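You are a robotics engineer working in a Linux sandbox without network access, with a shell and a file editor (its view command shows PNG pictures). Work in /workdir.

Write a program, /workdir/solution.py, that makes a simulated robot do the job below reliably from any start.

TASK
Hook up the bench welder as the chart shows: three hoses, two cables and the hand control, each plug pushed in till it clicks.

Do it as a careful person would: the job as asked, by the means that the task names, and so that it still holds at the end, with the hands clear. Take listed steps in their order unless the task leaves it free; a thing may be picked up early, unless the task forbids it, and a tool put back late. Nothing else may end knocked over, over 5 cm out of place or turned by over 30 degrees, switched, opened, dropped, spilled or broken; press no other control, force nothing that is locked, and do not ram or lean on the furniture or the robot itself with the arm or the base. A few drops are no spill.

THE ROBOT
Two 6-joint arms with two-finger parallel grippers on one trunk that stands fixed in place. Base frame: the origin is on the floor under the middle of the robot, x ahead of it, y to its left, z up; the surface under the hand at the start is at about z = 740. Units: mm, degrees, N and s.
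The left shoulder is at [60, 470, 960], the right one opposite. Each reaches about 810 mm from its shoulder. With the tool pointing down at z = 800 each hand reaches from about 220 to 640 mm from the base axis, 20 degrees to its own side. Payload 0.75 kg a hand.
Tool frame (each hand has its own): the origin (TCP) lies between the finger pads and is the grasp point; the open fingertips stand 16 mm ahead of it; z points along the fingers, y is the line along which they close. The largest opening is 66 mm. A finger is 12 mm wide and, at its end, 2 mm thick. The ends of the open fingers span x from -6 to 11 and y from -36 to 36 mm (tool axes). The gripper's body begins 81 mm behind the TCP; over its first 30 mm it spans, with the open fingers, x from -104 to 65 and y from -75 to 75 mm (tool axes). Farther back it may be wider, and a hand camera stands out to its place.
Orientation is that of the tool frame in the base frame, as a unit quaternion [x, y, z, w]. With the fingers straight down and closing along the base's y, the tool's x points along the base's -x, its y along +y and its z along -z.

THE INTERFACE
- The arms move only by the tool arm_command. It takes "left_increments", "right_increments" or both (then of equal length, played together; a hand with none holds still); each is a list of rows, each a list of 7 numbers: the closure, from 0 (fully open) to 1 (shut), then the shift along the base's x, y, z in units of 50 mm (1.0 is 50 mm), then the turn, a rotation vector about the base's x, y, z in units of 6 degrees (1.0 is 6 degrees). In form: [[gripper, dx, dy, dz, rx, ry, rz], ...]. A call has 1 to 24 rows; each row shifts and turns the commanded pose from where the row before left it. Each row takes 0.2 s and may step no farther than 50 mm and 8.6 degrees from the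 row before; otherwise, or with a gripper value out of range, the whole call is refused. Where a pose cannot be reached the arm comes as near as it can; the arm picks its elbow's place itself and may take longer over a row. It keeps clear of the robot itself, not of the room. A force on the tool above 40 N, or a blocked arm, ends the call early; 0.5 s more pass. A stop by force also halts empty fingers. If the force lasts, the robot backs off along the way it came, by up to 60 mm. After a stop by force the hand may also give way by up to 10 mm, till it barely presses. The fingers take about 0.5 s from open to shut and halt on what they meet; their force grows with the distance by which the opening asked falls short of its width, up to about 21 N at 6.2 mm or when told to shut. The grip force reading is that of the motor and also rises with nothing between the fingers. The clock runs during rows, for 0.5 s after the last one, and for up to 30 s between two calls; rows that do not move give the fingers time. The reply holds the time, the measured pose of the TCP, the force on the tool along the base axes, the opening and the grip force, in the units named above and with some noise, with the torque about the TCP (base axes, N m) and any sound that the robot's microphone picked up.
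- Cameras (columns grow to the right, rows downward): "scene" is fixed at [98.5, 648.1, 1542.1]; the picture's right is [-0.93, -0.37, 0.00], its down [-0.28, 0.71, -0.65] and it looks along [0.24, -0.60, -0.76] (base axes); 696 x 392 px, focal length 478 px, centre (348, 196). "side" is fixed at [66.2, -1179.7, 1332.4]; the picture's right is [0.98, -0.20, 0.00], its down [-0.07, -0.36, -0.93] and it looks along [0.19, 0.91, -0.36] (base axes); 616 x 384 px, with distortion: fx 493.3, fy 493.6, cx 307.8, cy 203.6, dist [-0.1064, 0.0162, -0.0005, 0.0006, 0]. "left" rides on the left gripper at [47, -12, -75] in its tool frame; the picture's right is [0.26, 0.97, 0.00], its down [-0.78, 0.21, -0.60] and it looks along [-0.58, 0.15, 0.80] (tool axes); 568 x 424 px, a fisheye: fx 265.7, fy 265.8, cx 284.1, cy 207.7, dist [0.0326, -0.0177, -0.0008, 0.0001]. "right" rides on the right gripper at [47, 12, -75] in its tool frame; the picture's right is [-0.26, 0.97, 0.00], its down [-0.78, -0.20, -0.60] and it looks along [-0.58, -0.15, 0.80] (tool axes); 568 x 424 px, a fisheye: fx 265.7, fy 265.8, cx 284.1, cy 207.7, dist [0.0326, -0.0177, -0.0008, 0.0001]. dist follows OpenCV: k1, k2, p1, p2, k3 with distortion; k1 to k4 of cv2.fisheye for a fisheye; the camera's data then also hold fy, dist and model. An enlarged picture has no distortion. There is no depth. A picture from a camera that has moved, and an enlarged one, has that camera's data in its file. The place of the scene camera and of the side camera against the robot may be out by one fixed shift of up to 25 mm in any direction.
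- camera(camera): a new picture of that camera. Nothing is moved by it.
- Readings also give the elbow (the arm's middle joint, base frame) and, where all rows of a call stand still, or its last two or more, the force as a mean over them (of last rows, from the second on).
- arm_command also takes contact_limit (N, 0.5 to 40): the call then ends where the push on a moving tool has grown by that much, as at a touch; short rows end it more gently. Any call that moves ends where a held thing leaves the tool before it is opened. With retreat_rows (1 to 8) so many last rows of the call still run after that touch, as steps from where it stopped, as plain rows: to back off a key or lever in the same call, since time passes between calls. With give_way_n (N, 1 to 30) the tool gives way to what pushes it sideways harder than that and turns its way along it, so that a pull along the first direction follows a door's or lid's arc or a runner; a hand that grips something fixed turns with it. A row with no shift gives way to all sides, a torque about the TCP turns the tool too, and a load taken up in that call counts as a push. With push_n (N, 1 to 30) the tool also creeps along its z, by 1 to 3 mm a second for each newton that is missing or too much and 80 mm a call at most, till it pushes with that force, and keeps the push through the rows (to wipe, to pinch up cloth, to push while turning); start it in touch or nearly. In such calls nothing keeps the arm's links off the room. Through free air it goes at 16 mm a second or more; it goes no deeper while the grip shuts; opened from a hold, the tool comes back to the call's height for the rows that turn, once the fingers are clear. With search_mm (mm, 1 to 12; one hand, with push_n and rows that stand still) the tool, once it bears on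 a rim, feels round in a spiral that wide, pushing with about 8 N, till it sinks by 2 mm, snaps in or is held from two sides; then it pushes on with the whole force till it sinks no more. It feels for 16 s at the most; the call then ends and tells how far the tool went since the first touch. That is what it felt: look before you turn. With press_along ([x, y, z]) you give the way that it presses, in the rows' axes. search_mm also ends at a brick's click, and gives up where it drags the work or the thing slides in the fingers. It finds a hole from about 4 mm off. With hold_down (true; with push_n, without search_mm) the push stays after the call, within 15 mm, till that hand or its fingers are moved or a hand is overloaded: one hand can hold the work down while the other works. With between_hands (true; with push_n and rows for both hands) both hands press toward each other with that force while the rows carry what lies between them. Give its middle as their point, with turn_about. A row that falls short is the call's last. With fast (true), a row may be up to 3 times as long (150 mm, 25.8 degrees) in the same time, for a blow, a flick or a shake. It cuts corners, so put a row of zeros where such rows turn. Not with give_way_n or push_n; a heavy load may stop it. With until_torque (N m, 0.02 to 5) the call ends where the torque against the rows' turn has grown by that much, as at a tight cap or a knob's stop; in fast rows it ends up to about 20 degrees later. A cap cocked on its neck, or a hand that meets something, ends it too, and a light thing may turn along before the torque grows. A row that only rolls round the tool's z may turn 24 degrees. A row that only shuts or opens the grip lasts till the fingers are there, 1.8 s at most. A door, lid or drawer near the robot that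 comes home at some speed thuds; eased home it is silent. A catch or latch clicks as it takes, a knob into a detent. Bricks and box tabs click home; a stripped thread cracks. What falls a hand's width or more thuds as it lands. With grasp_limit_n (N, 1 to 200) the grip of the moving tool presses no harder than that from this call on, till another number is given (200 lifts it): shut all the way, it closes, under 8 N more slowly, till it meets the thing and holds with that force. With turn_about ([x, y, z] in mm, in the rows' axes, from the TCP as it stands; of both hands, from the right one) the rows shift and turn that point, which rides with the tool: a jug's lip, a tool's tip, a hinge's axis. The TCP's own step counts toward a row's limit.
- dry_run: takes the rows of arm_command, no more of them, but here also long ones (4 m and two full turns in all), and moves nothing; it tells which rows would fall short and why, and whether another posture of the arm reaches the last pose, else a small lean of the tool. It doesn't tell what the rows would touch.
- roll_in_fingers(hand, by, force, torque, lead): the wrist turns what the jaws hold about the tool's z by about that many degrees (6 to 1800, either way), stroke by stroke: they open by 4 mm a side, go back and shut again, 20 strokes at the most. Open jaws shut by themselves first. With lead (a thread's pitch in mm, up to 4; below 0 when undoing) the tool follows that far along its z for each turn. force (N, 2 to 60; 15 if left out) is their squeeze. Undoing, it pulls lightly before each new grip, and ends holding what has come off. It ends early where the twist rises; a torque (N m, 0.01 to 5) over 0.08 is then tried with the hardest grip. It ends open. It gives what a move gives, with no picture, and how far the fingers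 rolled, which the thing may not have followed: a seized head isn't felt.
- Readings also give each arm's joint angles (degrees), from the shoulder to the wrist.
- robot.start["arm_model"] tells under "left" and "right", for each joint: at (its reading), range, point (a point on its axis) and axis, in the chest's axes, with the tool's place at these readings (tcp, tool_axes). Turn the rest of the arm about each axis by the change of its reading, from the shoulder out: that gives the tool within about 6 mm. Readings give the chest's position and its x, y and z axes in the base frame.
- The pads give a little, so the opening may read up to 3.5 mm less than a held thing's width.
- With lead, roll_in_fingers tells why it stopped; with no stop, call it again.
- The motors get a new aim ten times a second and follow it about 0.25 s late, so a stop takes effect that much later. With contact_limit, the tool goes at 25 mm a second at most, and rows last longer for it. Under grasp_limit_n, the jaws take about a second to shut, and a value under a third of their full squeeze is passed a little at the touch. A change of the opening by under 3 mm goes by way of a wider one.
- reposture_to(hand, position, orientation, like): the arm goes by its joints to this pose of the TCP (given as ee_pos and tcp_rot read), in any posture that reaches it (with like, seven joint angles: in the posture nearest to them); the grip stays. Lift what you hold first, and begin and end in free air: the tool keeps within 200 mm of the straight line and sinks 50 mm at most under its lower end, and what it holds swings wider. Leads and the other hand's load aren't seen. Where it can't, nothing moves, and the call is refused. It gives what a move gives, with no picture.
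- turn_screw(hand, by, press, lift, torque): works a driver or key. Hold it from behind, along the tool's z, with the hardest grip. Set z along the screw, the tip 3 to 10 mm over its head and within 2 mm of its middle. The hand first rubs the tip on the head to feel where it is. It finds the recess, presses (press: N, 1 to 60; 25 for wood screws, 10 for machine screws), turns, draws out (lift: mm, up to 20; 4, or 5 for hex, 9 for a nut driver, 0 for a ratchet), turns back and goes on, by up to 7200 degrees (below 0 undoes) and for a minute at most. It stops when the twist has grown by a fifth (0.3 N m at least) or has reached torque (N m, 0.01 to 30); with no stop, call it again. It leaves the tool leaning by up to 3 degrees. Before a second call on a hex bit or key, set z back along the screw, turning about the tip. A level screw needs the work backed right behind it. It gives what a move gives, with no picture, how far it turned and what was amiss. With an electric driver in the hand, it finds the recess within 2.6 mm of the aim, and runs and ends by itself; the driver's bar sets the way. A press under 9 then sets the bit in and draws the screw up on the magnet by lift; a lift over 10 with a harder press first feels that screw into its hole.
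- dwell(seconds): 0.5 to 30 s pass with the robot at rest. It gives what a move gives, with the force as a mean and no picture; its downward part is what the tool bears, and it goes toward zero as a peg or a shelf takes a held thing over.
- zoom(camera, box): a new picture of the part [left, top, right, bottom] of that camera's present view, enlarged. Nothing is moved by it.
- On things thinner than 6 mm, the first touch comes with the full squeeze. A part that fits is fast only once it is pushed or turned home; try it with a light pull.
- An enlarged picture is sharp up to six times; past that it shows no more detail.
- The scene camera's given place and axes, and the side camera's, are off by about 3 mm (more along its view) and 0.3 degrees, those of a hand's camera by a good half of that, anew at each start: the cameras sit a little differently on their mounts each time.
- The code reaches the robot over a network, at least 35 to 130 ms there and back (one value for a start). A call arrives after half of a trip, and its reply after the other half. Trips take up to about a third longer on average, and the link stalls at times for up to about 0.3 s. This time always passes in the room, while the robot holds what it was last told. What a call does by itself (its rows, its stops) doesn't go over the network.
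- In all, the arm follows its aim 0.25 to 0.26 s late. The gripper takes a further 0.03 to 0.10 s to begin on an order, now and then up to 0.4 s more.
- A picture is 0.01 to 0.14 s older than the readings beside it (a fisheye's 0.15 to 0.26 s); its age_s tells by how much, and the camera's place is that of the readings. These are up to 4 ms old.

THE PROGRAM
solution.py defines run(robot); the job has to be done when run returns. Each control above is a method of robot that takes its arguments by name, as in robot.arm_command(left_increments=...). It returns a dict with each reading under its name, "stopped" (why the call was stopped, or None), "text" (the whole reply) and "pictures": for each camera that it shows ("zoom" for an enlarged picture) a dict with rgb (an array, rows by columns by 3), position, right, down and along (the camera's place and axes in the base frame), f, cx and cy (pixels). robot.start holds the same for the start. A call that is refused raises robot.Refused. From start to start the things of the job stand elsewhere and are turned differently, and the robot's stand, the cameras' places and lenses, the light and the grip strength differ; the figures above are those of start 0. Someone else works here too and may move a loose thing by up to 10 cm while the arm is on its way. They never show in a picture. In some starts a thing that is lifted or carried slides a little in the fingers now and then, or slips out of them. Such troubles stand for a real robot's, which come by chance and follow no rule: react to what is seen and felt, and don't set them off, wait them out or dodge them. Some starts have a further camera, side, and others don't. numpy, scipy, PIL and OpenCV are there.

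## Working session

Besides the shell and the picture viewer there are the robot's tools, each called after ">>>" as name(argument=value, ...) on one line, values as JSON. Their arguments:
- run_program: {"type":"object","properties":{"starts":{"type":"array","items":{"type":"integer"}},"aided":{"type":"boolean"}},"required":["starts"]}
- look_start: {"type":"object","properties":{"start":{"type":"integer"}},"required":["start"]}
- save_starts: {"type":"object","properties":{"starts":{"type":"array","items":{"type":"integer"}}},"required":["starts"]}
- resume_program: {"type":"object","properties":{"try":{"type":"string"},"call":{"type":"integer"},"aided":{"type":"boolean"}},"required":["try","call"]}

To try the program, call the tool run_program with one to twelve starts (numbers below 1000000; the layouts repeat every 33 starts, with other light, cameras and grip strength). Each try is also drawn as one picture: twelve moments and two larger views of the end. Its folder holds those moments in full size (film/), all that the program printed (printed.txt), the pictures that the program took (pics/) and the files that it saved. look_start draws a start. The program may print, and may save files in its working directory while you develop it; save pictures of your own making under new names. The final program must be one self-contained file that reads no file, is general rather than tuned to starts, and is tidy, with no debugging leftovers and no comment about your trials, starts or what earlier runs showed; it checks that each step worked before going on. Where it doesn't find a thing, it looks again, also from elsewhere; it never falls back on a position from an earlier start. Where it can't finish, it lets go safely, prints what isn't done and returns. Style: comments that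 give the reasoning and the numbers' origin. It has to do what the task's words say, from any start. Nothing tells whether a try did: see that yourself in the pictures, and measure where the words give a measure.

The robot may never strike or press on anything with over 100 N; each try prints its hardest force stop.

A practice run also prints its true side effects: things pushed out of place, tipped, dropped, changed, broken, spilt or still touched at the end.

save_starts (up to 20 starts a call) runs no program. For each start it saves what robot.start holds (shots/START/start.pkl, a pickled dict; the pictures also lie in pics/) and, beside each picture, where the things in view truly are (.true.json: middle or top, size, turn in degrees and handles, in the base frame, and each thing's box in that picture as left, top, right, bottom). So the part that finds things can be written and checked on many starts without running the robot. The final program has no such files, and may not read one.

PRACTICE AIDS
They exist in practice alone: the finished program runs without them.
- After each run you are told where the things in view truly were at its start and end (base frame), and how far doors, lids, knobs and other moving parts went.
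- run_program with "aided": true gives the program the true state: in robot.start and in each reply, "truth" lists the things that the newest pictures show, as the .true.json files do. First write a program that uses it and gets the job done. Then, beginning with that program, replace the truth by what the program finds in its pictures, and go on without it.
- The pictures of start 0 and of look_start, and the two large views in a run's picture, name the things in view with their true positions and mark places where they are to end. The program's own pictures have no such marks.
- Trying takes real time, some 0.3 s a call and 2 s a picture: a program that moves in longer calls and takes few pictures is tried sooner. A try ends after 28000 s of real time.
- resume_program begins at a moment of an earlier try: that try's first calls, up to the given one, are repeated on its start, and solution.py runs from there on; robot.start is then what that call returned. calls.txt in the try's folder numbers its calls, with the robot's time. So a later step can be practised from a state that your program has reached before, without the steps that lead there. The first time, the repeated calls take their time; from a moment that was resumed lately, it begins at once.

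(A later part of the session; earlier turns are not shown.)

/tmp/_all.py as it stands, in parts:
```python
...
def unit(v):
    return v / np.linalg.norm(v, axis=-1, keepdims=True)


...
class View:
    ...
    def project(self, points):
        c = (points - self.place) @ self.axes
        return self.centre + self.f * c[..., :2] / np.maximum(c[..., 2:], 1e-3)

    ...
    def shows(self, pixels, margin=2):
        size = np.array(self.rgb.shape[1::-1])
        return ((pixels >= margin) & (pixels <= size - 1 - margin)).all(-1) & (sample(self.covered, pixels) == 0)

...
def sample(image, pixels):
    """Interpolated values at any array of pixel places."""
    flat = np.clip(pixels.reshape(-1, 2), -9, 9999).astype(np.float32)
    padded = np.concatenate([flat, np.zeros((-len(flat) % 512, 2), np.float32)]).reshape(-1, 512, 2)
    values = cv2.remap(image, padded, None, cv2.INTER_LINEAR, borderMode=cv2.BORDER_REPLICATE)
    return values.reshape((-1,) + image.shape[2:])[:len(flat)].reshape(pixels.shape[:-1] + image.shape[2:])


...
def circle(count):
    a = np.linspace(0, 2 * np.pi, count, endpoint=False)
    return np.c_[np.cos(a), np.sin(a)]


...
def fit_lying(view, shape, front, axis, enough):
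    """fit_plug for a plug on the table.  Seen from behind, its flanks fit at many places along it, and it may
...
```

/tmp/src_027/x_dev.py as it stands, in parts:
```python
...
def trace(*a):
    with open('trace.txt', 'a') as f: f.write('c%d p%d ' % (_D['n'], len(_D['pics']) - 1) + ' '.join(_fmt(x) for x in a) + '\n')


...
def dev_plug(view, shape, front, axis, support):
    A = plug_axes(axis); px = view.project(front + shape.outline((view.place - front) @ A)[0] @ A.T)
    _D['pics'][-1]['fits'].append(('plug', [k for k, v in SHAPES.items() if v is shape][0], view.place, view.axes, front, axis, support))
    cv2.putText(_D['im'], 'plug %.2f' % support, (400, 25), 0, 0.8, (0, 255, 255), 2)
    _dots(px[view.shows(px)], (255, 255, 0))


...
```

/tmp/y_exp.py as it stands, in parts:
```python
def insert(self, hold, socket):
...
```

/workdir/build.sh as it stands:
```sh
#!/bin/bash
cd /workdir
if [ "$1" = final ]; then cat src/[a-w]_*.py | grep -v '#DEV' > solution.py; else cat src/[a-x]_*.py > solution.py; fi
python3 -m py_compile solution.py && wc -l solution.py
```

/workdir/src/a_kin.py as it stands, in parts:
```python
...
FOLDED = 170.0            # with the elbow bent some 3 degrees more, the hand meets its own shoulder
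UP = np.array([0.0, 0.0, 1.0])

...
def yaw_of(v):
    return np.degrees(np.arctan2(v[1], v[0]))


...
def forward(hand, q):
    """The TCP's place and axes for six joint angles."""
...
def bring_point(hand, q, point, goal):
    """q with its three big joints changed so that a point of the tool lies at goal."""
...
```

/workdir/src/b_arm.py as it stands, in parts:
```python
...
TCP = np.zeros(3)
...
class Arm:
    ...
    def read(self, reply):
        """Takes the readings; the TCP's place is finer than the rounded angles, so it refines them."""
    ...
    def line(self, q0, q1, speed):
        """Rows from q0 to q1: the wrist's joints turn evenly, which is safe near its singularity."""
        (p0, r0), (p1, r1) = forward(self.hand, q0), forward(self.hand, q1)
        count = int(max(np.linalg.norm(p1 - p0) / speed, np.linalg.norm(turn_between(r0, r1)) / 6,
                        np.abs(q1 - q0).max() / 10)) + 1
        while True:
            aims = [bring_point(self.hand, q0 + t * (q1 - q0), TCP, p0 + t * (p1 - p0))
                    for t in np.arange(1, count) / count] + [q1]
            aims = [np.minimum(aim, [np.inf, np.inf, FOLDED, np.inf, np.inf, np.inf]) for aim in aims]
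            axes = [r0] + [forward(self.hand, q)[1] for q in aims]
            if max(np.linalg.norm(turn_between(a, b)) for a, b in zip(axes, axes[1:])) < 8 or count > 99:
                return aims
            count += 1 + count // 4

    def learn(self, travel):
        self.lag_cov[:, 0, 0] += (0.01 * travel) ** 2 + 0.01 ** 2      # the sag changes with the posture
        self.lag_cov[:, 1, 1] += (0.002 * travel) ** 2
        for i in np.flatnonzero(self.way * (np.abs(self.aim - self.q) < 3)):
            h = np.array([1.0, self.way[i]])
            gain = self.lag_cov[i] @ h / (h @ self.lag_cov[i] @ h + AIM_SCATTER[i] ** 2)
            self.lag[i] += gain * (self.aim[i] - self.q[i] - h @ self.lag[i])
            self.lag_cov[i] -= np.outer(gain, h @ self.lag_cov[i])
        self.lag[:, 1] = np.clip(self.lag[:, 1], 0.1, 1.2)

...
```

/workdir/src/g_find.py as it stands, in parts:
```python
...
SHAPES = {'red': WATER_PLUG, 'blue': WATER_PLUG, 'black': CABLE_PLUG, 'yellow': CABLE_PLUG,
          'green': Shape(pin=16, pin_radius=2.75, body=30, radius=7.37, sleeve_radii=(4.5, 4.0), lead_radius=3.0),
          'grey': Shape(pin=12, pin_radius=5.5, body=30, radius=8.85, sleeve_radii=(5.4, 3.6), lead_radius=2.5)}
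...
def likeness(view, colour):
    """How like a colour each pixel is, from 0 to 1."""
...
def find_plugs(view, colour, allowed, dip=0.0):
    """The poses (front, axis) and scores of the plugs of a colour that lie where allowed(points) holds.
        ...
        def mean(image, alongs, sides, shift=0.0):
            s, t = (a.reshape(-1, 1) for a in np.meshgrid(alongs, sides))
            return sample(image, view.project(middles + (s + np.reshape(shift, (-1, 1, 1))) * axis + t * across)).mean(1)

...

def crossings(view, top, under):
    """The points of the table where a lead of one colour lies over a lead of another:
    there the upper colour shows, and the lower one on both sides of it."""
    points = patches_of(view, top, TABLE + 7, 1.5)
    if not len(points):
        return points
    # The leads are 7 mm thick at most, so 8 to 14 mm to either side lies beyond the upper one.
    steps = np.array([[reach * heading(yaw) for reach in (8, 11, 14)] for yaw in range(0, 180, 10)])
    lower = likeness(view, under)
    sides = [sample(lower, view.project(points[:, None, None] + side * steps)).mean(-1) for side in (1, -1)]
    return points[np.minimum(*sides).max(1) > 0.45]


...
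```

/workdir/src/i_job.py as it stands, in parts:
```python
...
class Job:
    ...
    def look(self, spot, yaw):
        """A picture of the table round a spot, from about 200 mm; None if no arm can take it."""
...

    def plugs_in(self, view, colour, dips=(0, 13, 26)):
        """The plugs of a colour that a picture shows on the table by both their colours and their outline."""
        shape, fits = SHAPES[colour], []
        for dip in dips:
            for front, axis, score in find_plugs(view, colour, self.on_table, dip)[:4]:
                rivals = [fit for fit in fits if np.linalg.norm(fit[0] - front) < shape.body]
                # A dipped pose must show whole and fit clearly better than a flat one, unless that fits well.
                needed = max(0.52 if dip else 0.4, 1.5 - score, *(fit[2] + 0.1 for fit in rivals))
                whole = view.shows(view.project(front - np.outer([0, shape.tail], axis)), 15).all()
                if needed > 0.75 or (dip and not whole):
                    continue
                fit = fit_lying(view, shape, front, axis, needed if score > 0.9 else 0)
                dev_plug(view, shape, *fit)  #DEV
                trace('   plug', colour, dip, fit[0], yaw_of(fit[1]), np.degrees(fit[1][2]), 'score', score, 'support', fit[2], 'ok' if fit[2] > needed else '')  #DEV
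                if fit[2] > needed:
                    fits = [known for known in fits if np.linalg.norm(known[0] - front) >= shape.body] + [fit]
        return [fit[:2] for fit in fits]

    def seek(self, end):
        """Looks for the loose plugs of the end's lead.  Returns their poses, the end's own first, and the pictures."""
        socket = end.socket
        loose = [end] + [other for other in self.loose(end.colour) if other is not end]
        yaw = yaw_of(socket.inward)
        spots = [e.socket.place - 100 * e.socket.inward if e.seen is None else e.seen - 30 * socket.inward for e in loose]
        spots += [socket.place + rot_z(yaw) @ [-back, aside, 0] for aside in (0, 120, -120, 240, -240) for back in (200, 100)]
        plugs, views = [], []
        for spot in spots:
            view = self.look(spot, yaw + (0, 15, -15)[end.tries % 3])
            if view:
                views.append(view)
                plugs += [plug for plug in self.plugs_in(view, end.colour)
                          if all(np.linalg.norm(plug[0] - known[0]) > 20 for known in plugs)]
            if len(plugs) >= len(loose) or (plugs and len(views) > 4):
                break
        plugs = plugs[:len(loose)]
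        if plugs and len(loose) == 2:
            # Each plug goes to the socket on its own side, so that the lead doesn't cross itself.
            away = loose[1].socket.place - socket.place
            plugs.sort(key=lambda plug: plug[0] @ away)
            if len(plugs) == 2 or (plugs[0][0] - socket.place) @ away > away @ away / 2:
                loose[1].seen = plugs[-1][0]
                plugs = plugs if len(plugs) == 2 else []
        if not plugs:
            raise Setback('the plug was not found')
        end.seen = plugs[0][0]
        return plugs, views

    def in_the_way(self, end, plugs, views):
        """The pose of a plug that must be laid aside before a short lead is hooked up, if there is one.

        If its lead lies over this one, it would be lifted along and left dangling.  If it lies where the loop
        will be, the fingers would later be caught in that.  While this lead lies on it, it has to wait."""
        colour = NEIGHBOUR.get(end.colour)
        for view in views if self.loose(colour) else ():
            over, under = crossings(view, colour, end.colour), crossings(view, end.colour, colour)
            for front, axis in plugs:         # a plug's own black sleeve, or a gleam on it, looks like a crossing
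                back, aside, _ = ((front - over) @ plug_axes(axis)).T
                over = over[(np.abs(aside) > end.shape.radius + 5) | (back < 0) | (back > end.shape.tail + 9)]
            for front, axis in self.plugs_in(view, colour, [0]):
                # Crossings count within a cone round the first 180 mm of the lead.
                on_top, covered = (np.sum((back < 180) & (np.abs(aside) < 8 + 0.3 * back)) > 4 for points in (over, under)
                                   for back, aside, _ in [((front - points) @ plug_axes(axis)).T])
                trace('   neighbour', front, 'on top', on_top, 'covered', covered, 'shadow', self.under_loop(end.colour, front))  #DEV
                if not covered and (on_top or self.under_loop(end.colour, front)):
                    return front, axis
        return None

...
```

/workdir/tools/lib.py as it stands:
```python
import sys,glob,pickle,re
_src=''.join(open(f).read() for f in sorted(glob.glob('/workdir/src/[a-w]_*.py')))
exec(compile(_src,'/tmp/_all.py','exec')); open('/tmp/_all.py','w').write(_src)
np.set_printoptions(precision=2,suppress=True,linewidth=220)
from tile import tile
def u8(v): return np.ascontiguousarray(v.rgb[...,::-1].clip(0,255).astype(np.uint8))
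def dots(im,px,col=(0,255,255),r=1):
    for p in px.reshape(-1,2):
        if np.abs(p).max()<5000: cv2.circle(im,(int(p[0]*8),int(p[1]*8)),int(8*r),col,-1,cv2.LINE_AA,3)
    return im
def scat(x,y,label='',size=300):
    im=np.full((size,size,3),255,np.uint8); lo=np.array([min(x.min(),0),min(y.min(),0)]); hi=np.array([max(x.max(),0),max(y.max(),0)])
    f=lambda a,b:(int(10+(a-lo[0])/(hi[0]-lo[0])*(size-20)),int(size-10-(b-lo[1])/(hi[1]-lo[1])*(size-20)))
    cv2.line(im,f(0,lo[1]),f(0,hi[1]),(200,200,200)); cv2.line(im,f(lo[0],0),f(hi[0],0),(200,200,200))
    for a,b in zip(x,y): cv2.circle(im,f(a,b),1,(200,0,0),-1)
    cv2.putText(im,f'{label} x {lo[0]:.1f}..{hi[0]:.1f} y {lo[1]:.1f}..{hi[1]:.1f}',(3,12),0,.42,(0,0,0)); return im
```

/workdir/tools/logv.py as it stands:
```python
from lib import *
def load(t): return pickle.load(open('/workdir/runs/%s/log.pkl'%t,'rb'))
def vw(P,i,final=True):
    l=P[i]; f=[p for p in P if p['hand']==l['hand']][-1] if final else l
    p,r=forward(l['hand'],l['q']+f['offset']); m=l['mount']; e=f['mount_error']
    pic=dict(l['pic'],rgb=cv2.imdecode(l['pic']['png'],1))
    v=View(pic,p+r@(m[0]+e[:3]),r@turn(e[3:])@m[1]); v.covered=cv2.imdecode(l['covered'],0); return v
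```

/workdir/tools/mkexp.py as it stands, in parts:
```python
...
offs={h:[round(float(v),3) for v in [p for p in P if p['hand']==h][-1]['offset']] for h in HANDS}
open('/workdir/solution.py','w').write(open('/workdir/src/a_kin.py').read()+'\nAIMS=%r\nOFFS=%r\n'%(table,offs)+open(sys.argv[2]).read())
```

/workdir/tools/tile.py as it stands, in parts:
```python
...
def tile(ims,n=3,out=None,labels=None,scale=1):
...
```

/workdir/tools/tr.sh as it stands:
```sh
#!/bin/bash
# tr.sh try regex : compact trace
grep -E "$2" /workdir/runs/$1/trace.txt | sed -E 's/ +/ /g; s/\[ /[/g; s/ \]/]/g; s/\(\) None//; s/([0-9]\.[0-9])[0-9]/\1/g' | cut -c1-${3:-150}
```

View /workdir/v/a.png

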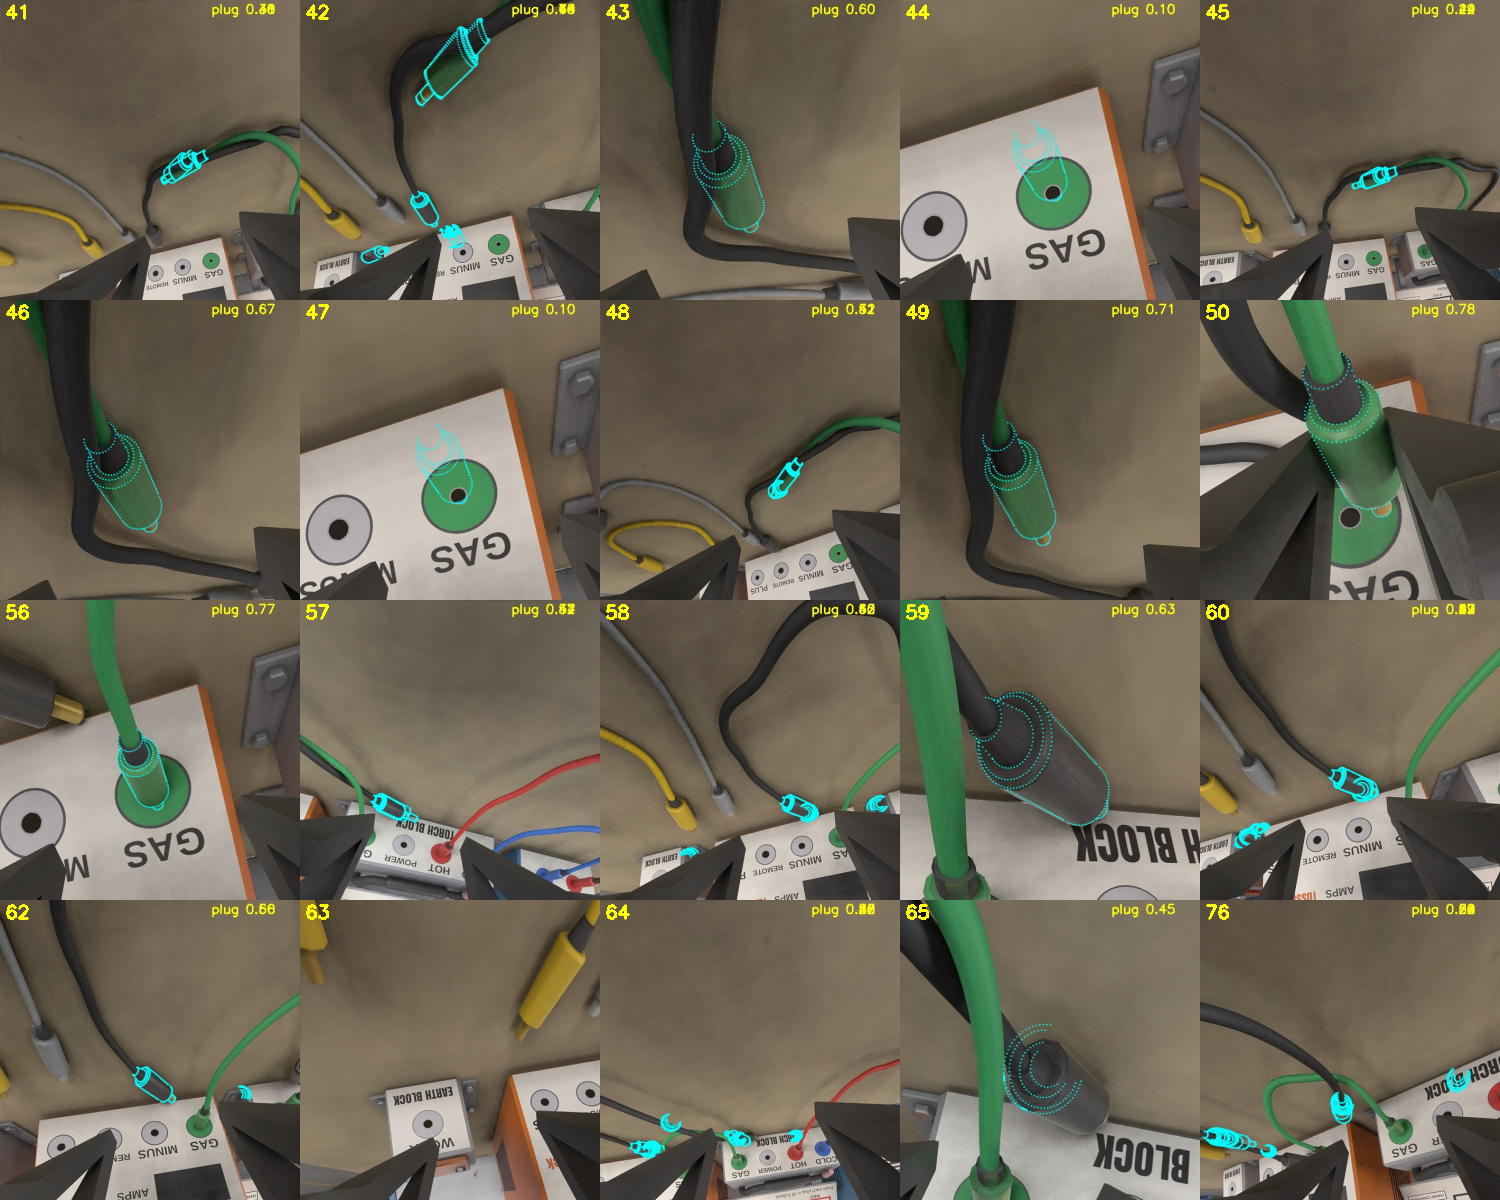

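```bash
cd /workdir; python3 - <<'E'
def sub(f,a,b):
    s=open(f).read(); assert s.count(a)==1,(f,a,s.count(a)); open(f,'w').write(s.replace(a,b))
f='src/i_job.py'
s=open(f).read()
a=s.index('    def plugs_in'); b=s.index('    def seek(')
open(f,'w').write(s[:a]+s[b:])
sub(f,"""                plugs += [plug for plug in self.plugs_in(view, end.colour)
                          if all(np.linalg.norm(plug[0] - known[0]) > 20 for known in plugs)]
            if len(plugs) >= len(loose) or (plugs and len(views) > 4):
                break
        plugs = plugs[:len(loose)]
""","""                finds = distinct(finds + plugs_in(view, end.colour, self.on_table), end.shape)
            plugs = [(front, axis) for front, axis, merit in finds[:len(loose)] if merit > 0]
            if len(plugs) == len(loose) or (plugs and len(views) > 4):
                break
        # For want of a sure one, the likeliest gets a close look.
        plugs = plugs or [find[:2] for find in finds[:1]]
""")
sub(f,"        plugs, views = [], []\n","        finds, views = [], []\n")
sub(f,"""            for front, axis in self.plugs_in(view, colour, [0]):
""","""            for front, axis, merit in plugs_in(view, colour, self.on_table, [0]):
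""")
sub(f,"                if not covered and (on_top or","                if merit > 0 and not covered and (on_top or")
sub('src/g_find.py','def crossings(','''def plugs_in(view, colour, allowed, dips=(0, 13, 26)):
    """The plugs that a picture shows by both their colours and their outline: (front, axis, merit).

    The merit is positive where the two together leave no doubt."""
    shape, finds = SHAPES[colour], []
    for dip in dips:
        for front, axis, score in find_plugs(view, colour, allowed, dip)[:4]:
            if any(merit > 0.15 and np.linalg.norm(known - front) < shape.body for known, _, merit in finds):
                continue
            needed = max(0.4, 1.5 - score) + (0.12 if dip else 0)
            front, axis, support = fit_lying(view, shape, front, axis, min(needed, 0.6))
            # A unit's dark foot may pass for a plug that points away from the camera, but it has no lead.
            pixels = view.project(front - np.outer([0, shape.tail + 5, shape.tail + 10, shape.tail + 15], axis))
            has_lead = view.shows(pixels).all() and sample(likeness(view, colour), pixels[1:]).mean() > 0.35
            dev_plug(view, shape, front, axis, support)  #DEV
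            trace('   plug', colour, dip, front, yaw_of(axis), np.degrees(axis[2]), 'score', score, 'support', support, 'merit %.2f' % (support - needed), 'lead' * int(has_lead))  #DEV
            if (support > needed and not dip) or (support > 0.45 and has_lead):
                finds.append((front, axis, support - needed))
    return distinct(finds, shape)


def distinct(finds, shape):
    """The best find of each plug, by merit."""
    kept = []
    for find in sorted(finds, key=lambda find: -find[2]):
        if all(np.linalg.norm(find[0] - known[0]) > shape.body + 5 for known in kept):
            kept.append(find)
    return kept


def crossings(''')
sub('src/b_arm.py',"""            aims = [np.minimum(aim, [np.inf, np.inf, FOLDED, np.inf, np.inf, np.inf]) for aim in aims]
""","""            aims = [self.clear_of_body(aim) for aim in aims]
""")
sub('src/b_arm.py',"""    def learn(self, travel):""","""    def clear_of_body(self, q):
        \"\"\"The nearest aim that the robot will follow: it cuts a call short where the arm would meet its own body.\"\"\"
        x, y, z = forward(self.hand, q)[0]
        nearest = STAND[0] - max(0, z - STAND[1])
        q = bring_point(self.hand, q, TCP, np.array([max(x, nearest), y, z]))
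        q[2] = min(q[2], FOLDED)
        return q

    def learn(self, travel):""")
sub('src/a_kin.py',"UP = np.array([0.0, 0.0, 1.0])","STAND = 282.0, 815.0      # with the TCP nearer and lower than this, the hand's camera meets the robot's stand\nUP = np.array([0.0, 0.0, 1.0])")
E
cd tools; cat > /tmp/t2.py <<'E'
import sys; sys.path.insert(0,'/workdir/tools')
from logv import *
import lib,time,re
lib.trace=lambda *a: None; lib.dev_plug=lambda *a:None
for t in sys.argv[1:]:
    P,C=load(t); T=open(f'/workdir/runs/{t}/trace.txt').read()
    socks=np.array([[float(x) for x in m.split()] for m in re.findall(r'===== .*\[(.*)\]',T)])
    on=lambda p:(p[:,0]>205)&(p[:,0]<np.interp(p[:,1],*socks[np.argsort(socks[:,1])].T[[1,0]])-6)
    seen=set(re.findall(r'p(\d+)    plug (\w+)',T)); out=[]
    for i,col in sorted(seen,key=lambda x:int(x[0])):
        r=plugs_in(vw(P,int(i)),col,on)
        out+=['p%s %s %d,%d %d/%d %.2f'%(i,col[:3],f[0],f[1],yaw_of(a),np.degrees(a[2]),m) for f,a,m in r if m<0 or a[2]<-0.12]
    print(t,len(seen),' | '.join(out))
E
(python3 /tmp/t2.py 031_start55 031_start4 031_start7 > /tmp/o1.txt &  python3 /tmp/t2.py 031_start47 031_start12 031_start9 > /tmp/o2.txt; wait); cut -c1-1500 /tmp/o1.txt /tmp/o2.txt
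```

```text
031_start55 40 p17 red 482,489 -10/-14 -0.14 | p17 red 470,194 -16/-23 -0.22 | p17 blu 443,253 -11/-8 0.03 | p22 red 478,485 -1/-17 -0.31 | p28 red 478,485 -1/-16 -0.27 | p29 red 503,176 4/0 -0.03 | p31 red 483,171 -15/-17 -0.05 | p39 red 480,485 -4/-13 -0.25 | p49 red 486,489 -4/-13 -0.34 | p51 red 486,489 -3/-11 -0.34 | p52 red 492,485 -3/-12 -0.28 | p67 red 484,491 -5/-14 -0.23 | p121 red 480,485 -4/-13 -0.26 | p123 red 480,485 -4/-14 -0.24 | p136 red 493,485 -17/-21 -0.29 | p141 red 488,483 -1/-14 -0.26 | p151 red 483,488 -7/-12 -0.31 | p168 red 481,485 -4/-13 -0.26 | p170 red 481,485 -4/-12 -0.27 | p180 red 483,488 -4/-14 -0.25 | p182 red 484,489 -3/-13 -0.31 | p188 red 488,484 -1/-14 -0.28 | p198 red 483,489 -5/-14 -0.25
031_start4 19 p13 red 532,95 2/-11 0.05 | p55 gre 561,-416 -30/-17 -0.27
031_start7 18 p44 bla 525,-328 -36/-22 -0.27
031_start47 33 p13 red 483,84 -5/-13 0.04 | p18 red 481,84 -3/-13 0.01 | p24 red 485,337 2/1 -0.02 | p57 bla 508,24 45/-15 0.05 | p62 bla 514,-64 36/-25 -0.20 | p64 bla 496,-12 -8/-23 -0.06 | p69 bla 511,-69 28/-24 -0.18 | p70 bla 496,-4 29/-23 -0.17 | p76 bla 486,-89 -41/-20 0.06 | p76 bla 523,58 0/-31 -0.28 | p94 gre 501,-400 -34/-26 -0.37
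031_start12 30 p18 blu 387,308 -17/-10 0.08 | p23 red 440,516 -23/-12 -0.24 | p25 red 438,515 -23/-12 -0.27 | p26 red 440,516 -24/-12 -0.18 | p36 red 440,516 -23/-12 -0.11 | p42 red 440,516 -27/-14 0.12 | p51 gre 407,143 12/1 -0.01 | p75 gre 461,-295 -28/-24 -0.22
031_start9 18 p44 bla 535,-330 -34/-25 -0.01
```

```bash
cd /workdir/tools; python3 - <<'E'
from logv import *
ims=[]
for t,i,p in [('031_start9',44,(535,-330,750)),('031_start7',44,(525,-328,750)),('031_start47',62,(514,-64,755)),('031_start47',76,(523,58,750)),('031_start4',55,(561,-416,750)),('031_start12',75,(461,-295,750))]:
    P,C=load(t); v=vw(P,i); px=v.project(np.array(p,float)).astype(int)
    im=cv2.copyMakeBorder(u8(v),100,100,100,100,cv2.BORDER_CONSTANT); cv2.circle(im,tuple(int(x) for x in px+100),2,(0,0,255),-1)
    ims.append(cv2.resize(im[px[1]+30:px[1]+170,px[0]+30:px[0]+170],None,fx=2.5,fy=2.5,interpolation=cv2.INTER_CUBIC))
tile(ims,3,'/workdir/v/a.png')
E
```

```text
(no output)
```

View /workdir/v/a.png

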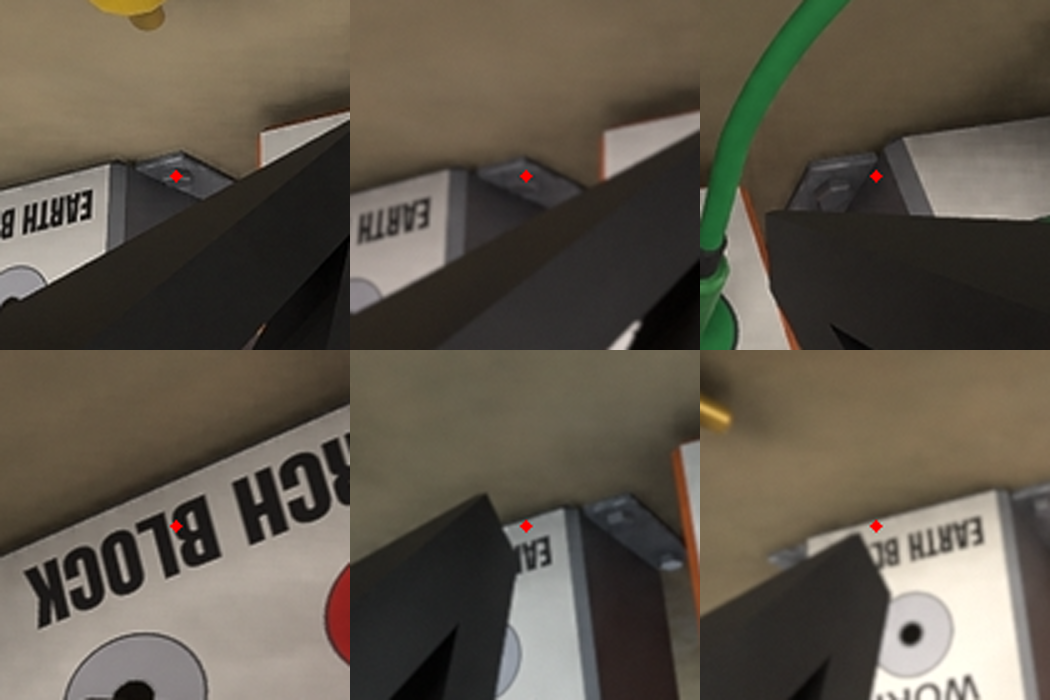

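```bash
cd /workdir; python3 - <<'E'
def sub(f,a,b):
    s=open(f).read(); assert s.count(a)==1,(f,a,s.count(a)); open(f,'w').write(s.replace(a,b))
f='src/g_find.py'
sub(f,"""            # A unit's dark foot may pass for a plug that points away from the camera, but it has no lead.
""","""            # Any blot may pass for a plug seen end on.  So a doubtful one must be seen 12 degrees aslant, with its lead.
            aslant = np.linalg.norm(np.cross(axis, unit(front - view.place))) > 0.21
""")
sub(f,"(support > 0.45 and has_lead)","(support > 0.45 and aslant and has_lead)")
sub(f,"'lead' * int(has_lead))","'lead' * int(has_lead), 'aslant' * int(aslant))")
E
cd tools; (python3 /tmp/t2.py 031_start55 031_start4 031_start7 > /tmp/o1.txt &  python3 /tmp/t2.py 031_start47 031_start12 031_start9 > /tmp/o2.txt; wait); cut -c1-600 /tmp/o1.txt /tmp/o2.txt; cd ..; ./build.sh
```

```text
031_start55 40 p17 red 482,489 -10/-14 -0.14 | p17 blu 443,253 -11/-8 0.03 | p22 red 478,485 -1/-17 -0.31 | p28 red 478,485 -1/-16 -0.27 | p29 red 503,176 4/0 -0.03 | p39 red 480,485 -4/-13 -0.25 | p49 red 486,489 -4/-13 -0.34 | p51 red 486,489 -3/-11 -0.34 | p52 red 492,485 -3/-12 -0.28 | p67 red 484,491 -5/-14 -0.23 | p121 red 480,485 -4/-13 -0.26 | p123 red 480,485 -4/-14 -0.24 | p141 red 488,483 -1/-14 -0.26 | p151 red 483,488 -7/-12 -0.31 | p168 red 481,485 -4/-13 -0.26 | p170 red 481,485 -4/-12 -0.27 | p180 red 483,488 -4/-14 -0.25 | p182 red 484,489 -3/-13 -0.31 | p188 red 488,484 -1/-1
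031_start4 19 p13 red 532,95 2/-11 0.05
031_start7 18 
031_start47 33 p13 red 483,84 -5/-13 0.04 | p18 red 481,84 -3/-13 0.01 | p24 red 485,337 2/1 -0.02 | p57 bla 508,24 45/-15 0.05
031_start12 30 p18 blu 387,308 -17/-10 0.08 | p23 red 440,516 -23/-12 -0.24 | p25 red 438,515 -23/-12 -0.27 | p26 red 440,516 -24/-12 -0.18 | p36 red 440,516 -23/-12 -0.11 | p42 red 440,516 -27/-14 0.12 | p51 gre 407,143 12/1 -0.01
031_start9 18 
1554 solution.py
```

>>> run_program(starts=[88,10,11,15,17,18,21,23])

```text
start 88: the program ran to its end; ended at 862 s after 482 calls; force stops 2, the hardest at 47 N; side effects: none; picture: runs/033_start88/film.png
truly, at the start (base frame, mm): blue hose middle [311.0, 319.0, 748.0]; blue plug middle [378.0, 394.0, 748.0], turned -81.0 degrees; blue plug middle [402.0, 279.0, 749.0], turned -74.0 degrees; red hose middle [325.0, 331.0, 746.0]; red plug middle [425.0, 463.0, 748.0], turned -90.0 degrees; red plug middle [459.0, 214.0, 748.0], turned -85.0 degrees; green hose middle [371.0, -19.0, 744.0]; green plug middle [431.0, 55.0, 747.0], turned -75.0 degrees; green plug middle [460.0, -54.0, 747.0], turned -75.0 degrees; black cable middle [259.0, 80.0, 744.0]; black plug middle [407.0, 152.0, 751.0], turned -108.0 degrees; black plug middle [334.0, -67.0, 751.0], turned -108.0 degrees; yellow cable middle [315.0, -331.0, 745.0]; yellow plug middle [348.0, -229.0, 751.0], turned -58.0 degrees; yellow plug middle [421.0, -346.0, 751.0], turned -58.0 degrees; grey lead middle [326.0, -138.0, 745.0]
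truly, at the end (base frame, mm): blue hose middle [415.0, 322.0, 790.0]; blue plug middle [484.0, 387.0, 795.0], turned -90.0 degrees; blue plug middle [507.0, 265.0, 795.0], turned -90.0 degrees; red hose middle [393.0, 330.0, 789.0]; red plug middle [484.0, 449.0, 795.0], turned -90.0 degrees; red plug middle [507.0, 205.0, 795.0], turned -89.0 degrees; green hose middle [435.0, 31.0, 790.0]; green plug middle [507.0, 85.0, 795.0], turned -90.0 degrees; green plug middle [518.0, -22.0, 795.0], turned -92.0 degrees; black cable middle [389.0, 34.0, 778.0]; black plug middle [503.0, 145.0, 795.0], turned -90.0 degrees; black plug middle [511.0, -80.0, 795.0], turned -93.0 degrees; yellow cable middle [423.0, -265.0, 788.0]; yellow plug middle [505.0, -196.0, 795.0], turned -92.0 degrees; yellow plug middle [503.0, -340.0, 795.0], turned -90.0 degrees; grey lead middle [387.0, -157.0, 768.0]
All eleven plugs have clicked and are still in.

start 10: the program ran to its end; ended at 660 s after 398 calls; force stops 0; side effects: none; picture: runs/033_start10/film.png
truly, at the start (base frame, mm): blue hose middle [336.0, 345.0, 744.0]; blue plug middle [408.0, 418.0, 748.0], turned -84.0 degrees; blue plug middle [422.0, 289.0, 748.0], turned -84.0 degrees; red hose middle [332.0, 346.0, 744.0]; red plug middle [440.0, 480.0, 748.0], turned -86.0 degrees; red plug middle [460.0, 229.0, 748.0], turned -86.0 degrees; green hose middle [395.0, 27.0, 744.0]; green plug middle [459.0, 97.0, 747.0], turned -79.0 degrees; green plug middle [481.0, -14.0, 747.0], turned -79.0 degrees; black cable middle [274.0, 40.0, 744.0]; black plug middle [391.0, 156.0, 751.0], turned -90.0 degrees; black plug middle [393.0, -75.0, 751.0], turned -90.0 degrees; yellow cable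 middle [334.0, -279.0, 745.0]; yellow plug middle [428.0, -228.0, 751.0], turned -102.0 degrees; yellow plug middle [400.0, -363.0, 751.0], turned -102.0 degrees; grey lead middle [307.0, -157.0, 745.0]
truly, at the end (base frame, mm): blue hose middle [436.0, 330.0, 790.0]; blue plug middle [526.0, 389.0, 795.0], turned -88.0 degrees; blue plug middle [506.0, 265.0, 795.0], turned -90.0 degrees; red hose middle [400.0, 330.0, 771.0]; red plug middle [524.0, 451.0, 795.0], turned -88.0 degrees; red plug middle [508.0, 205.0, 795.0], turned -90.0 degrees; green hose middle [435.0, 26.0, 791.0]; green plug middle [508.0, 85.0, 795.0], turned -90.0 degrees; green plug middle [515.0, -31.0, 795.0], turned -89.0 degrees; black cable middle [391.0, 27.0, 779.0]; black plug middle [504.0, 145.0, 795.0], turned -90.0 degrees; black plug middle [510.0, -89.0, 795.0], turned -89.0 degrees; yellow cable middle [424.0, -271.0, 789.0]; yellow plug middle [510.0, -205.0, 795.0], turned -90.0 degrees; yellow plug middle [503.0, -340.0, 795.0], turned -90.0 degrees; grey lead middle [391.0, -175.0, 768.0]
All eleven plugs have clicked and are still in.

start 11: the program ran to its end; ended at 651 s after 398 calls; force stops 0; side effects: none; picture: runs/033_start11/film.png
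truly, at the start (base frame, mm): blue hose middle [356.0, 334.0, 744.0]; blue plug middle [433.0, 402.0, 748.0], turned -88.0 degrees; blue plug middle [438.0, 272.0, 748.0], turned -88.0 degrees; red hose middle [319.0, 332.0, 744.0]; red plug middle [440.0, 455.0, 748.0], turned -91.0 degrees; red plug middle [434.0, 203.0, 748.0], turned -91.0 degrees; green hose middle [329.0, 48.0, 744.0]; green plug middle [411.0, 96.0, 747.0], turned -96.0 degrees; green plug middle [400.0, -16.0, 747.0], turned -96.0 degrees; black cable middle [272.0, 43.0, 744.0]; black plug middle [394.0, 155.0, 751.0], turned -92.0 degrees; black plug middle [385.0, -76.0, 751.0], turned -92.0 degrees; yellow cable middle [288.0, -308.0, 747.0]; yellow plug middle [326.0, -231.0, 751.0], turned -72.0 degrees; yellow plug middle [375.0, -358.0, 751.0], turned -68.0 degrees; grey lead middle [298.0, -157.0, 745.0]
truly, at the end (base frame, mm): blue hose middle [420.0, 321.0, 791.0]; blue plug middle [494.0, 385.0, 795.0], turned -88.0 degrees; blue plug middle [507.0, 265.0, 795.0], turned -90.0 degrees; red hose middle [382.0, 323.0, 771.0]; red plug middle [492.0, 447.0, 795.0], turned -88.0 degrees; red plug middle [506.0, 205.0, 795.0], turned -90.0 degrees; green hose middle [425.0, 30.0, 790.0]; green plug middle [508.0, 85.0, 795.0], turned -90.0 degrees; green plug middle [496.0, -28.0, 795.0], turned -89.0 degrees; black cable middle [381.0, 31.0, 779.0]; black plug middle [503.0, 145.0, 795.0], turned -90.0 degrees; black plug middle [492.0, -86.0, 795.0], turned -89.0 degrees; yellow cable middle [434.0, -264.0, 793.0]; yellow plug middle [494.0, -202.0, 795.0], turned -89.0 degrees; yellow plug middle [503.0, -340.0, 795.0], turned -89.0 degrees; grey lead middle [373.0,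 -173.0, 768.0]
All eleven plugs have clicked and are still in.

start 15: the program ran to its end; ended at 672 s after 409 calls; force stops 0; side effects: none; picture: runs/033_start15/film.png
truly, at the start (base frame, mm): blue hose middle [422.0, 401.0, 744.0]; blue plug middle [479.0, 487.0, 748.0], turned -73.0 degrees; blue plug middle [518.0, 363.0, 748.0], turned -73.0 degrees; red hose middle [356.0, 384.0, 744.0]; red plug middle [432.0, 539.0, 748.0], turned -73.0 degrees; red plug middle [507.0, 298.0, 748.0], turned -73.0 degrees; green hose middle [428.0, 167.0, 744.0]; green plug middle [520.0, 193.0, 747.0], turned -110.0 degrees; green plug middle [480.0, 88.0, 747.0], turned -110.0 degrees; black cable middle [341.0, 141.0, 744.0]; black plug middle [466.0, 248.0, 751.0], turned -94.0 degrees; black plug middle [450.0, 18.0, 751.0], turned -94.0 degrees; yellow cable middle [360.0, -114.0, 745.0]; yellow plug middle [460.0, -82.0, 751.0], turned -113.0 degrees; yellow plug middle [407.0, -210.0, 751.0], turned -112.0 degrees; grey lead middle [371.0, -32.0, 745.0]
truly, at the end (base frame, mm): blue hose middle [468.0, 420.0, 791.0]; blue plug middle [541.0, 491.0, 795.0], turned -80.0 degrees; blue plug middle [557.0, 365.0, 795.0], turned -90.0 degrees; red hose middle [427.0, 419.0, 770.0]; red plug middle [530.0, 552.0, 795.0], turned -80.0 degrees; red plug middle [556.0, 305.0, 795.0], turned -91.0 degrees; green hose middle [484.0, 130.0, 790.0]; green plug middle [559.0, 185.0, 795.0], turned -90.0 degrees; green plug middle [565.0, 69.0, 795.0], turned -99.0 degrees; black cable middle [434.0, 136.0, 778.0]; black plug middle [553.0, 245.0, 795.0], turned -91.0 degrees; black plug middle [550.0, 13.0, 795.0], turned -99.0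 degrees; yellow cable middle [464.0, -166.0, 788.0]; yellow plug middle [531.0, -102.0, 795.0], turned -99.0 degrees; yellow plug middle [553.0, -240.0, 795.0], turned -91.0 degrees; grey lead middle [420.0, -52.0, 767.0]
All eleven plugs have clicked and are still in.

start 17: the program ran to its end; ended at 696 s after 413 calls; force stops 0; side effects: none; picture: runs/033_start17/film.png
truly, at the start (base frame, mm): blue hose middle [395.0, 338.0, 744.0]; blue plug middle [461.0, 417.0, 748.0], turned -79.0 degrees; blue plug middle [485.0, 290.0, 748.0], turned -79.0 degrees; red hose middle [296.0, 325.0, 744.0]; red plug middle [409.0, 455.0, 748.0], turned -88.0 degrees; red plug middle [419.0, 204.0, 748.0], turned -88.0 degrees; green hose middle [380.0, 34.0, 744.0]; green plug middle [467.0, 75.0, 747.0], turned -101.0 degrees; green plug middle [445.0, -36.0, 747.0], turned -101.0 degrees; black cable middle [303.0, 7.0, 744.0]; black plug middle [400.0, 140.0, 751.0], turned -81.0 degrees; black plug middle [438.0, -88.0, 751.0], turned -81.0 degrees; yellow cable middle [371.0, -255.0, 745.0]; yellow plug middle [471.0, -243.0, 751.0], turned -120.0 degrees; yellow plug middle [402.0, -363.0, 751.0], turned -120.0 degrees; grey lead middle [376.0, -154.0, 745.0]
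truly, at the end (base frame, mm): blue hose middle [502.0, 329.0, 792.0]; blue plug middle [605.0, 388.0, 795.0], turned -77.0 degrees; blue plug middle [558.0, 265.0, 795.0], turned -90.0 degrees; red hose middle [457.0, 324.0, 770.0]; red plug middle [591.0, 449.0, 795.0], turned -77.0 degrees; red plug middle [557.0, 205.0, 795.0], turned -90.0 degrees; green hose middle [481.0, 28.0, 790.0]; green plug middle [558.0, 85.0, 795.0], turned -90.0 degrees; green plug middle [558.0, -28.0, 795.0], turned -90.0 degrees; black cable middle [437.0, 31.0, 779.0]; black plug middle [553.0, 145.0, 795.0], turned -91.0 degrees; black plug middle [553.0, -86.0, 795.0], turned -90.0 degrees; yellow cable middle [473.0, -263.0, 789.0]; yellow plug middle [553.0, -202.0, 795.0], turned -90.0 degrees; yellow plug middle [553.0, -340.0, 795.0], turned -90.0 degrees; grey lead middle [434.0, -169.0, 768.0]
All eleven plugs have clicked and are still in.

start 18: the program ran to its end; ended at 764 s after 457 calls; force stops 0; side effects: none; picture: runs/033_start18/film.png
truly, at the start (base frame, mm): blue hose middle [364.0, 356.0, 744.0]; blue plug middle [467.0, 363.0, 748.0], turned -126.0 degrees; blue plug middle [391.0, 257.0, 748.0], turned -126.0 degrees; red hose middle [310.0, 299.0, 744.0]; red plug middle [363.0, 463.0, 748.0], turned -65.0 degrees; red plug middle [470.0, 234.0, 748.0], turned -65.0 degrees; green hose middle [313.0, 43.0, 744.0]; green plug middle [396.0, 91.0, 747.0], turned -96.0 degrees; green plug middle [384.0, -21.0, 747.0], turned -96.0 degrees; black cable middle [286.0, 37.0, 744.0]; black plug middle [413.0, 142.0, 751.0], turned -95.0 degrees; black plug middle [393.0, -88.0, 751.0], turned -95.0 degrees; yellow cable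 middle [288.0, -266.0, 745.0]; yellow plug middle [372.0, -224.0, 751.0], turned -97.0 degrees; yellow plug middle [355.0, -361.0, 751.0], turned -98.0 degrees; grey lead middle [268.0, -205.0, 745.0]
truly, at the end (base frame, mm): blue hose middle [429.0, 329.0, 791.0]; blue plug middle [510.0, 396.0, 795.0], turned -87.0 degrees; blue plug middle [507.0, 265.0, 795.0], turned -90.0 degrees; red hose middle [392.0, 330.0, 771.0]; red plug middle [507.0, 458.0, 795.0], turned -87.0 degrees; red plug middle [507.0, 205.0, 795.0], turned -90.0 degrees; green hose middle [418.0, 35.0, 791.0]; green plug middle [508.0, 85.0, 795.0], turned -90.0 degrees; green plug middle [480.0, -29.0, 795.0], turned -94.0 degrees; black cable middle [371.0, 37.0, 778.0]; black plug middle [503.0, 145.0, 795.0], turned -90.0 degrees; black plug middle [471.0, -87.0, 795.0], turned -93.0 degrees; yellow cable middle [406.0, -260.0, 789.0]; yellow plug middle [464.0, -203.0, 795.0], turned -93.0 degrees; yellow plug middle [503.0, -340.0, 795.0], turned -91.0 degrees; grey lead middle [357.0, -186.0, 767.0]
All eleven plugs have clicked and are still in.

start 21: the program ran to its end; ended at 705 s after 409 calls; force stops 0; side effects: none; picture: runs/033_start21/film.png
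truly, at the start (base frame, mm): blue hose middle [384.0, 346.0, 744.0]; blue plug middle [464.0, 410.0, 748.0], turned -91.0 degrees; blue plug middle [463.0, 280.0, 748.0], turned -91.0 degrees; red hose middle [321.0, 287.0, 744.0]; red plug middle [382.0, 448.0, 748.0], turned -68.0 degrees; red plug middle [478.0, 215.0, 748.0], turned -68.0 degrees; green hose middle [448.0, 55.0, 744.0]; green plug middle [539.0, 84.0, 747.0], turned -108.0 degrees; green plug middle [503.0, -23.0, 747.0], turned -108.0 degrees; black cable middle [333.0, 63.0, 744.0]; black plug middle [470.0, 153.0, 751.0], turned -101.0 degrees; black plug middle [425.0, -74.0, 751.0], turned -101.0 degrees; yellow cable middle [399.0, -280.0, 745.0]; yellow plug middle [492.0, -226.0, 751.0], turned -100.0 degrees; yellow plug middle [468.0, -362.0, 751.0], turned -100.0 degrees; grey lead middle [336.0, -178.0, 745.0]
truly, at the end (base frame, mm): blue hose middle [478.0, 320.0, 791.0]; blue plug middle [561.0, 386.0, 795.0], turned -80.0 degrees; blue plug middle [557.0, 265.0, 795.0], turned -89.0 degrees; red hose middle [435.0, 317.0, 770.0]; red plug middle [549.0, 446.0, 795.0], turned -79.0 degrees; red plug middle [557.0, 205.0, 795.0], turned -90.0 degrees; green hose middle [479.0, 26.0, 790.0]; green plug middle [558.0, 85.0, 795.0], turned -90.0 degrees; green plug middle [553.0, -37.0, 795.0], turned -92.0 degrees; black cable middle [434.0, 29.0, 778.0]; black plug middle [553.0, 145.0, 795.0], turned -90.0 degrees; black plug middle [546.0, -95.0, 795.0], turned -92.0 degrees; yellow cable middle [464.0, -275.0, 788.0]; yellow plug middle [540.0, -211.0, 795.0], turned -93.0 degrees; yellow plug middle [553.0, -340.0, 795.0], turned -90.0 degrees; grey lead middle [426.0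, -185.0, 768.0]
All eleven plugs have clicked and are still in.

start 23: the program ran to its end; ended at 695 s after 417 calls; force stops 0; side effects: none; picture: runs/033_start23/film.png
truly, at the start (base frame, mm): blue hose middle [363.0, 218.0, 744.0]; blue plug middle [438.0, 288.0, 748.0], turned -86.0 degrees; blue plug middle [447.0, 158.0, 748.0], turned -86.0 degrees; red hose middle [275.0, 251.0, 744.0]; red plug middle [401.0, 369.0, 748.0], turned -94.0 degrees; red plug middle [385.0, 117.0, 748.0], turned -94.0 degrees; green hose middle [336.0, -56.0, 744.0]; green plug middle [419.0, -7.0, 747.0], turned -96.0 degrees; green plug middle [408.0, -119.0, 747.0], turned -96.0 degrees; black cable middle [303.0, -32.0, 744.0]; black plug middle [442.0, 56.0, 751.0], turned -102.0 degrees; black plug middle [393.0, -170.0, 751.0], turned -102.0 degrees; yellow cable middle [336.0, -374.0, 745.0]; yellow plug middle [424.0, -313.0, 751.0], turned -96.0 degrees; yellow plug middle [411.0, -451.0, 751.0], turned -96.0 degrees; grey lead middle [305.0, -249.0, 745.0]
truly, at the end (base frame, mm): blue hose middle [422.0, 223.0, 791.0]; blue plug middle [497.0, 300.0, 795.0], turned -76.0 degrees; blue plug middle [507.0, 165.0, 795.0], turned -90.0 degrees; red hose middle [379.0, 219.0, 771.0]; red plug middle [482.0, 360.0, 795.0], turned -76.0 degrees; red plug middle [508.0, 105.0, 795.0], turned -90.0 degrees; green hose middle [417.0, -62.0, 791.0]; green plug middle [508.0, -15.0, 795.0], turned -90.0 degrees; green plug middle [480.0, -124.0, 795.0], turned -93.0 degrees; black cable middle [371.0, -60.0, 778.0]; black plug middle [503.0, 45.0, 795.0], turned -90.0 degrees; black plug middle [472.0, -182.0, 795.0], turned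 -94.0 degrees; yellow cable middle [404.0, -371.0, 788.0]; yellow plug middle [464.0, -298.0, 795.0], turned -93.0 degrees; yellow plug middle [503.0, -440.0, 795.0], turned -90.0 degrees; grey lead middle [349.0, -259.0, 769.0]
All eleven plugs have clicked and are still in.
```

```bash
cd /workdir; for s in 88 10 11 15 17 18 21 23; do echo == $s; tools/tr.sh 033_start$s 'SETBACK|OVER|OPEN|enter [1-9]|EVENT.*(pop|thud|orce)' 170; done
```

```text
== 88
c100 p26 SETBACK the plug was not found
c141 p36 inspect red RETURN [-7.9 -0.1 -0.9] 0.0 hole [-0.6 -0.7 1.5] empty True OPEN
c171 p48 EVENT None stopped in row 3 (left hand): the force on the tool passed its limit at 40 N (the readings are from after the stop); the commanded pose is now the mea
c171 p48 SETBACK the arm was stopped
c177 p49 inspect red RETURN [-6.1 0.0 -1.5] 0.1 hole [-0.7 -0.7 1.7] empty True OPEN
c184 p51 EVENT None stopped in row 3 (left hand): the force on the tool passed its limit at 47 N (the readings are from after the stop); the commanded pose is now the mea
c184 p51 SETBACK the arm was stopped
c190 p52 inspect red RETURN [-8.7 -0.2 -0.9] 0.1 hole [-0.7 -0.8 1.3] empty True OPEN
== 10
== 11
c363 p68 enter 1 0 [-4.7 0.6 0.2] [4.5 -1.2 -0.7] [-9.3 -5.9 3.1]
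== 15
c224 p45 SETBACK the arm was stopped
c262 p52 inspect black POWER [-10.3 -0.2 -2.0] 0.1 hole [-0.4 -1.5 2.2] empty True OPEN
== 17
c294 p57 SETBACK the arm was stopped
c330 p63 inspect yellow PLUS [9.3 0.2 2.8] 0.0 hole [-0.0 -0.3 -0.6] empty True OPEN
== 18
c34 p13 OVER red HOT [486.0 236.7 746.8] 248.0 -1.0
c237 p54 SETBACK the plug lies badly in the fingers
c247 p55 inspect green GAS [-7.3 -0.6 -1.0] 0.0 hole [0.0 -0.6 -0.8] empty True OPEN
== 21
c119 p27 enter 1 0 [-3.2 0.4 -0.0] [4.3 0.1 0.2] [-8.2 1.5 1.3]
c156 p33 enter 1 0 [-3.6 0.5 -0.4] [4.3 0.2 -0.4] [-8.4 3.6 1.8]
== 23
```

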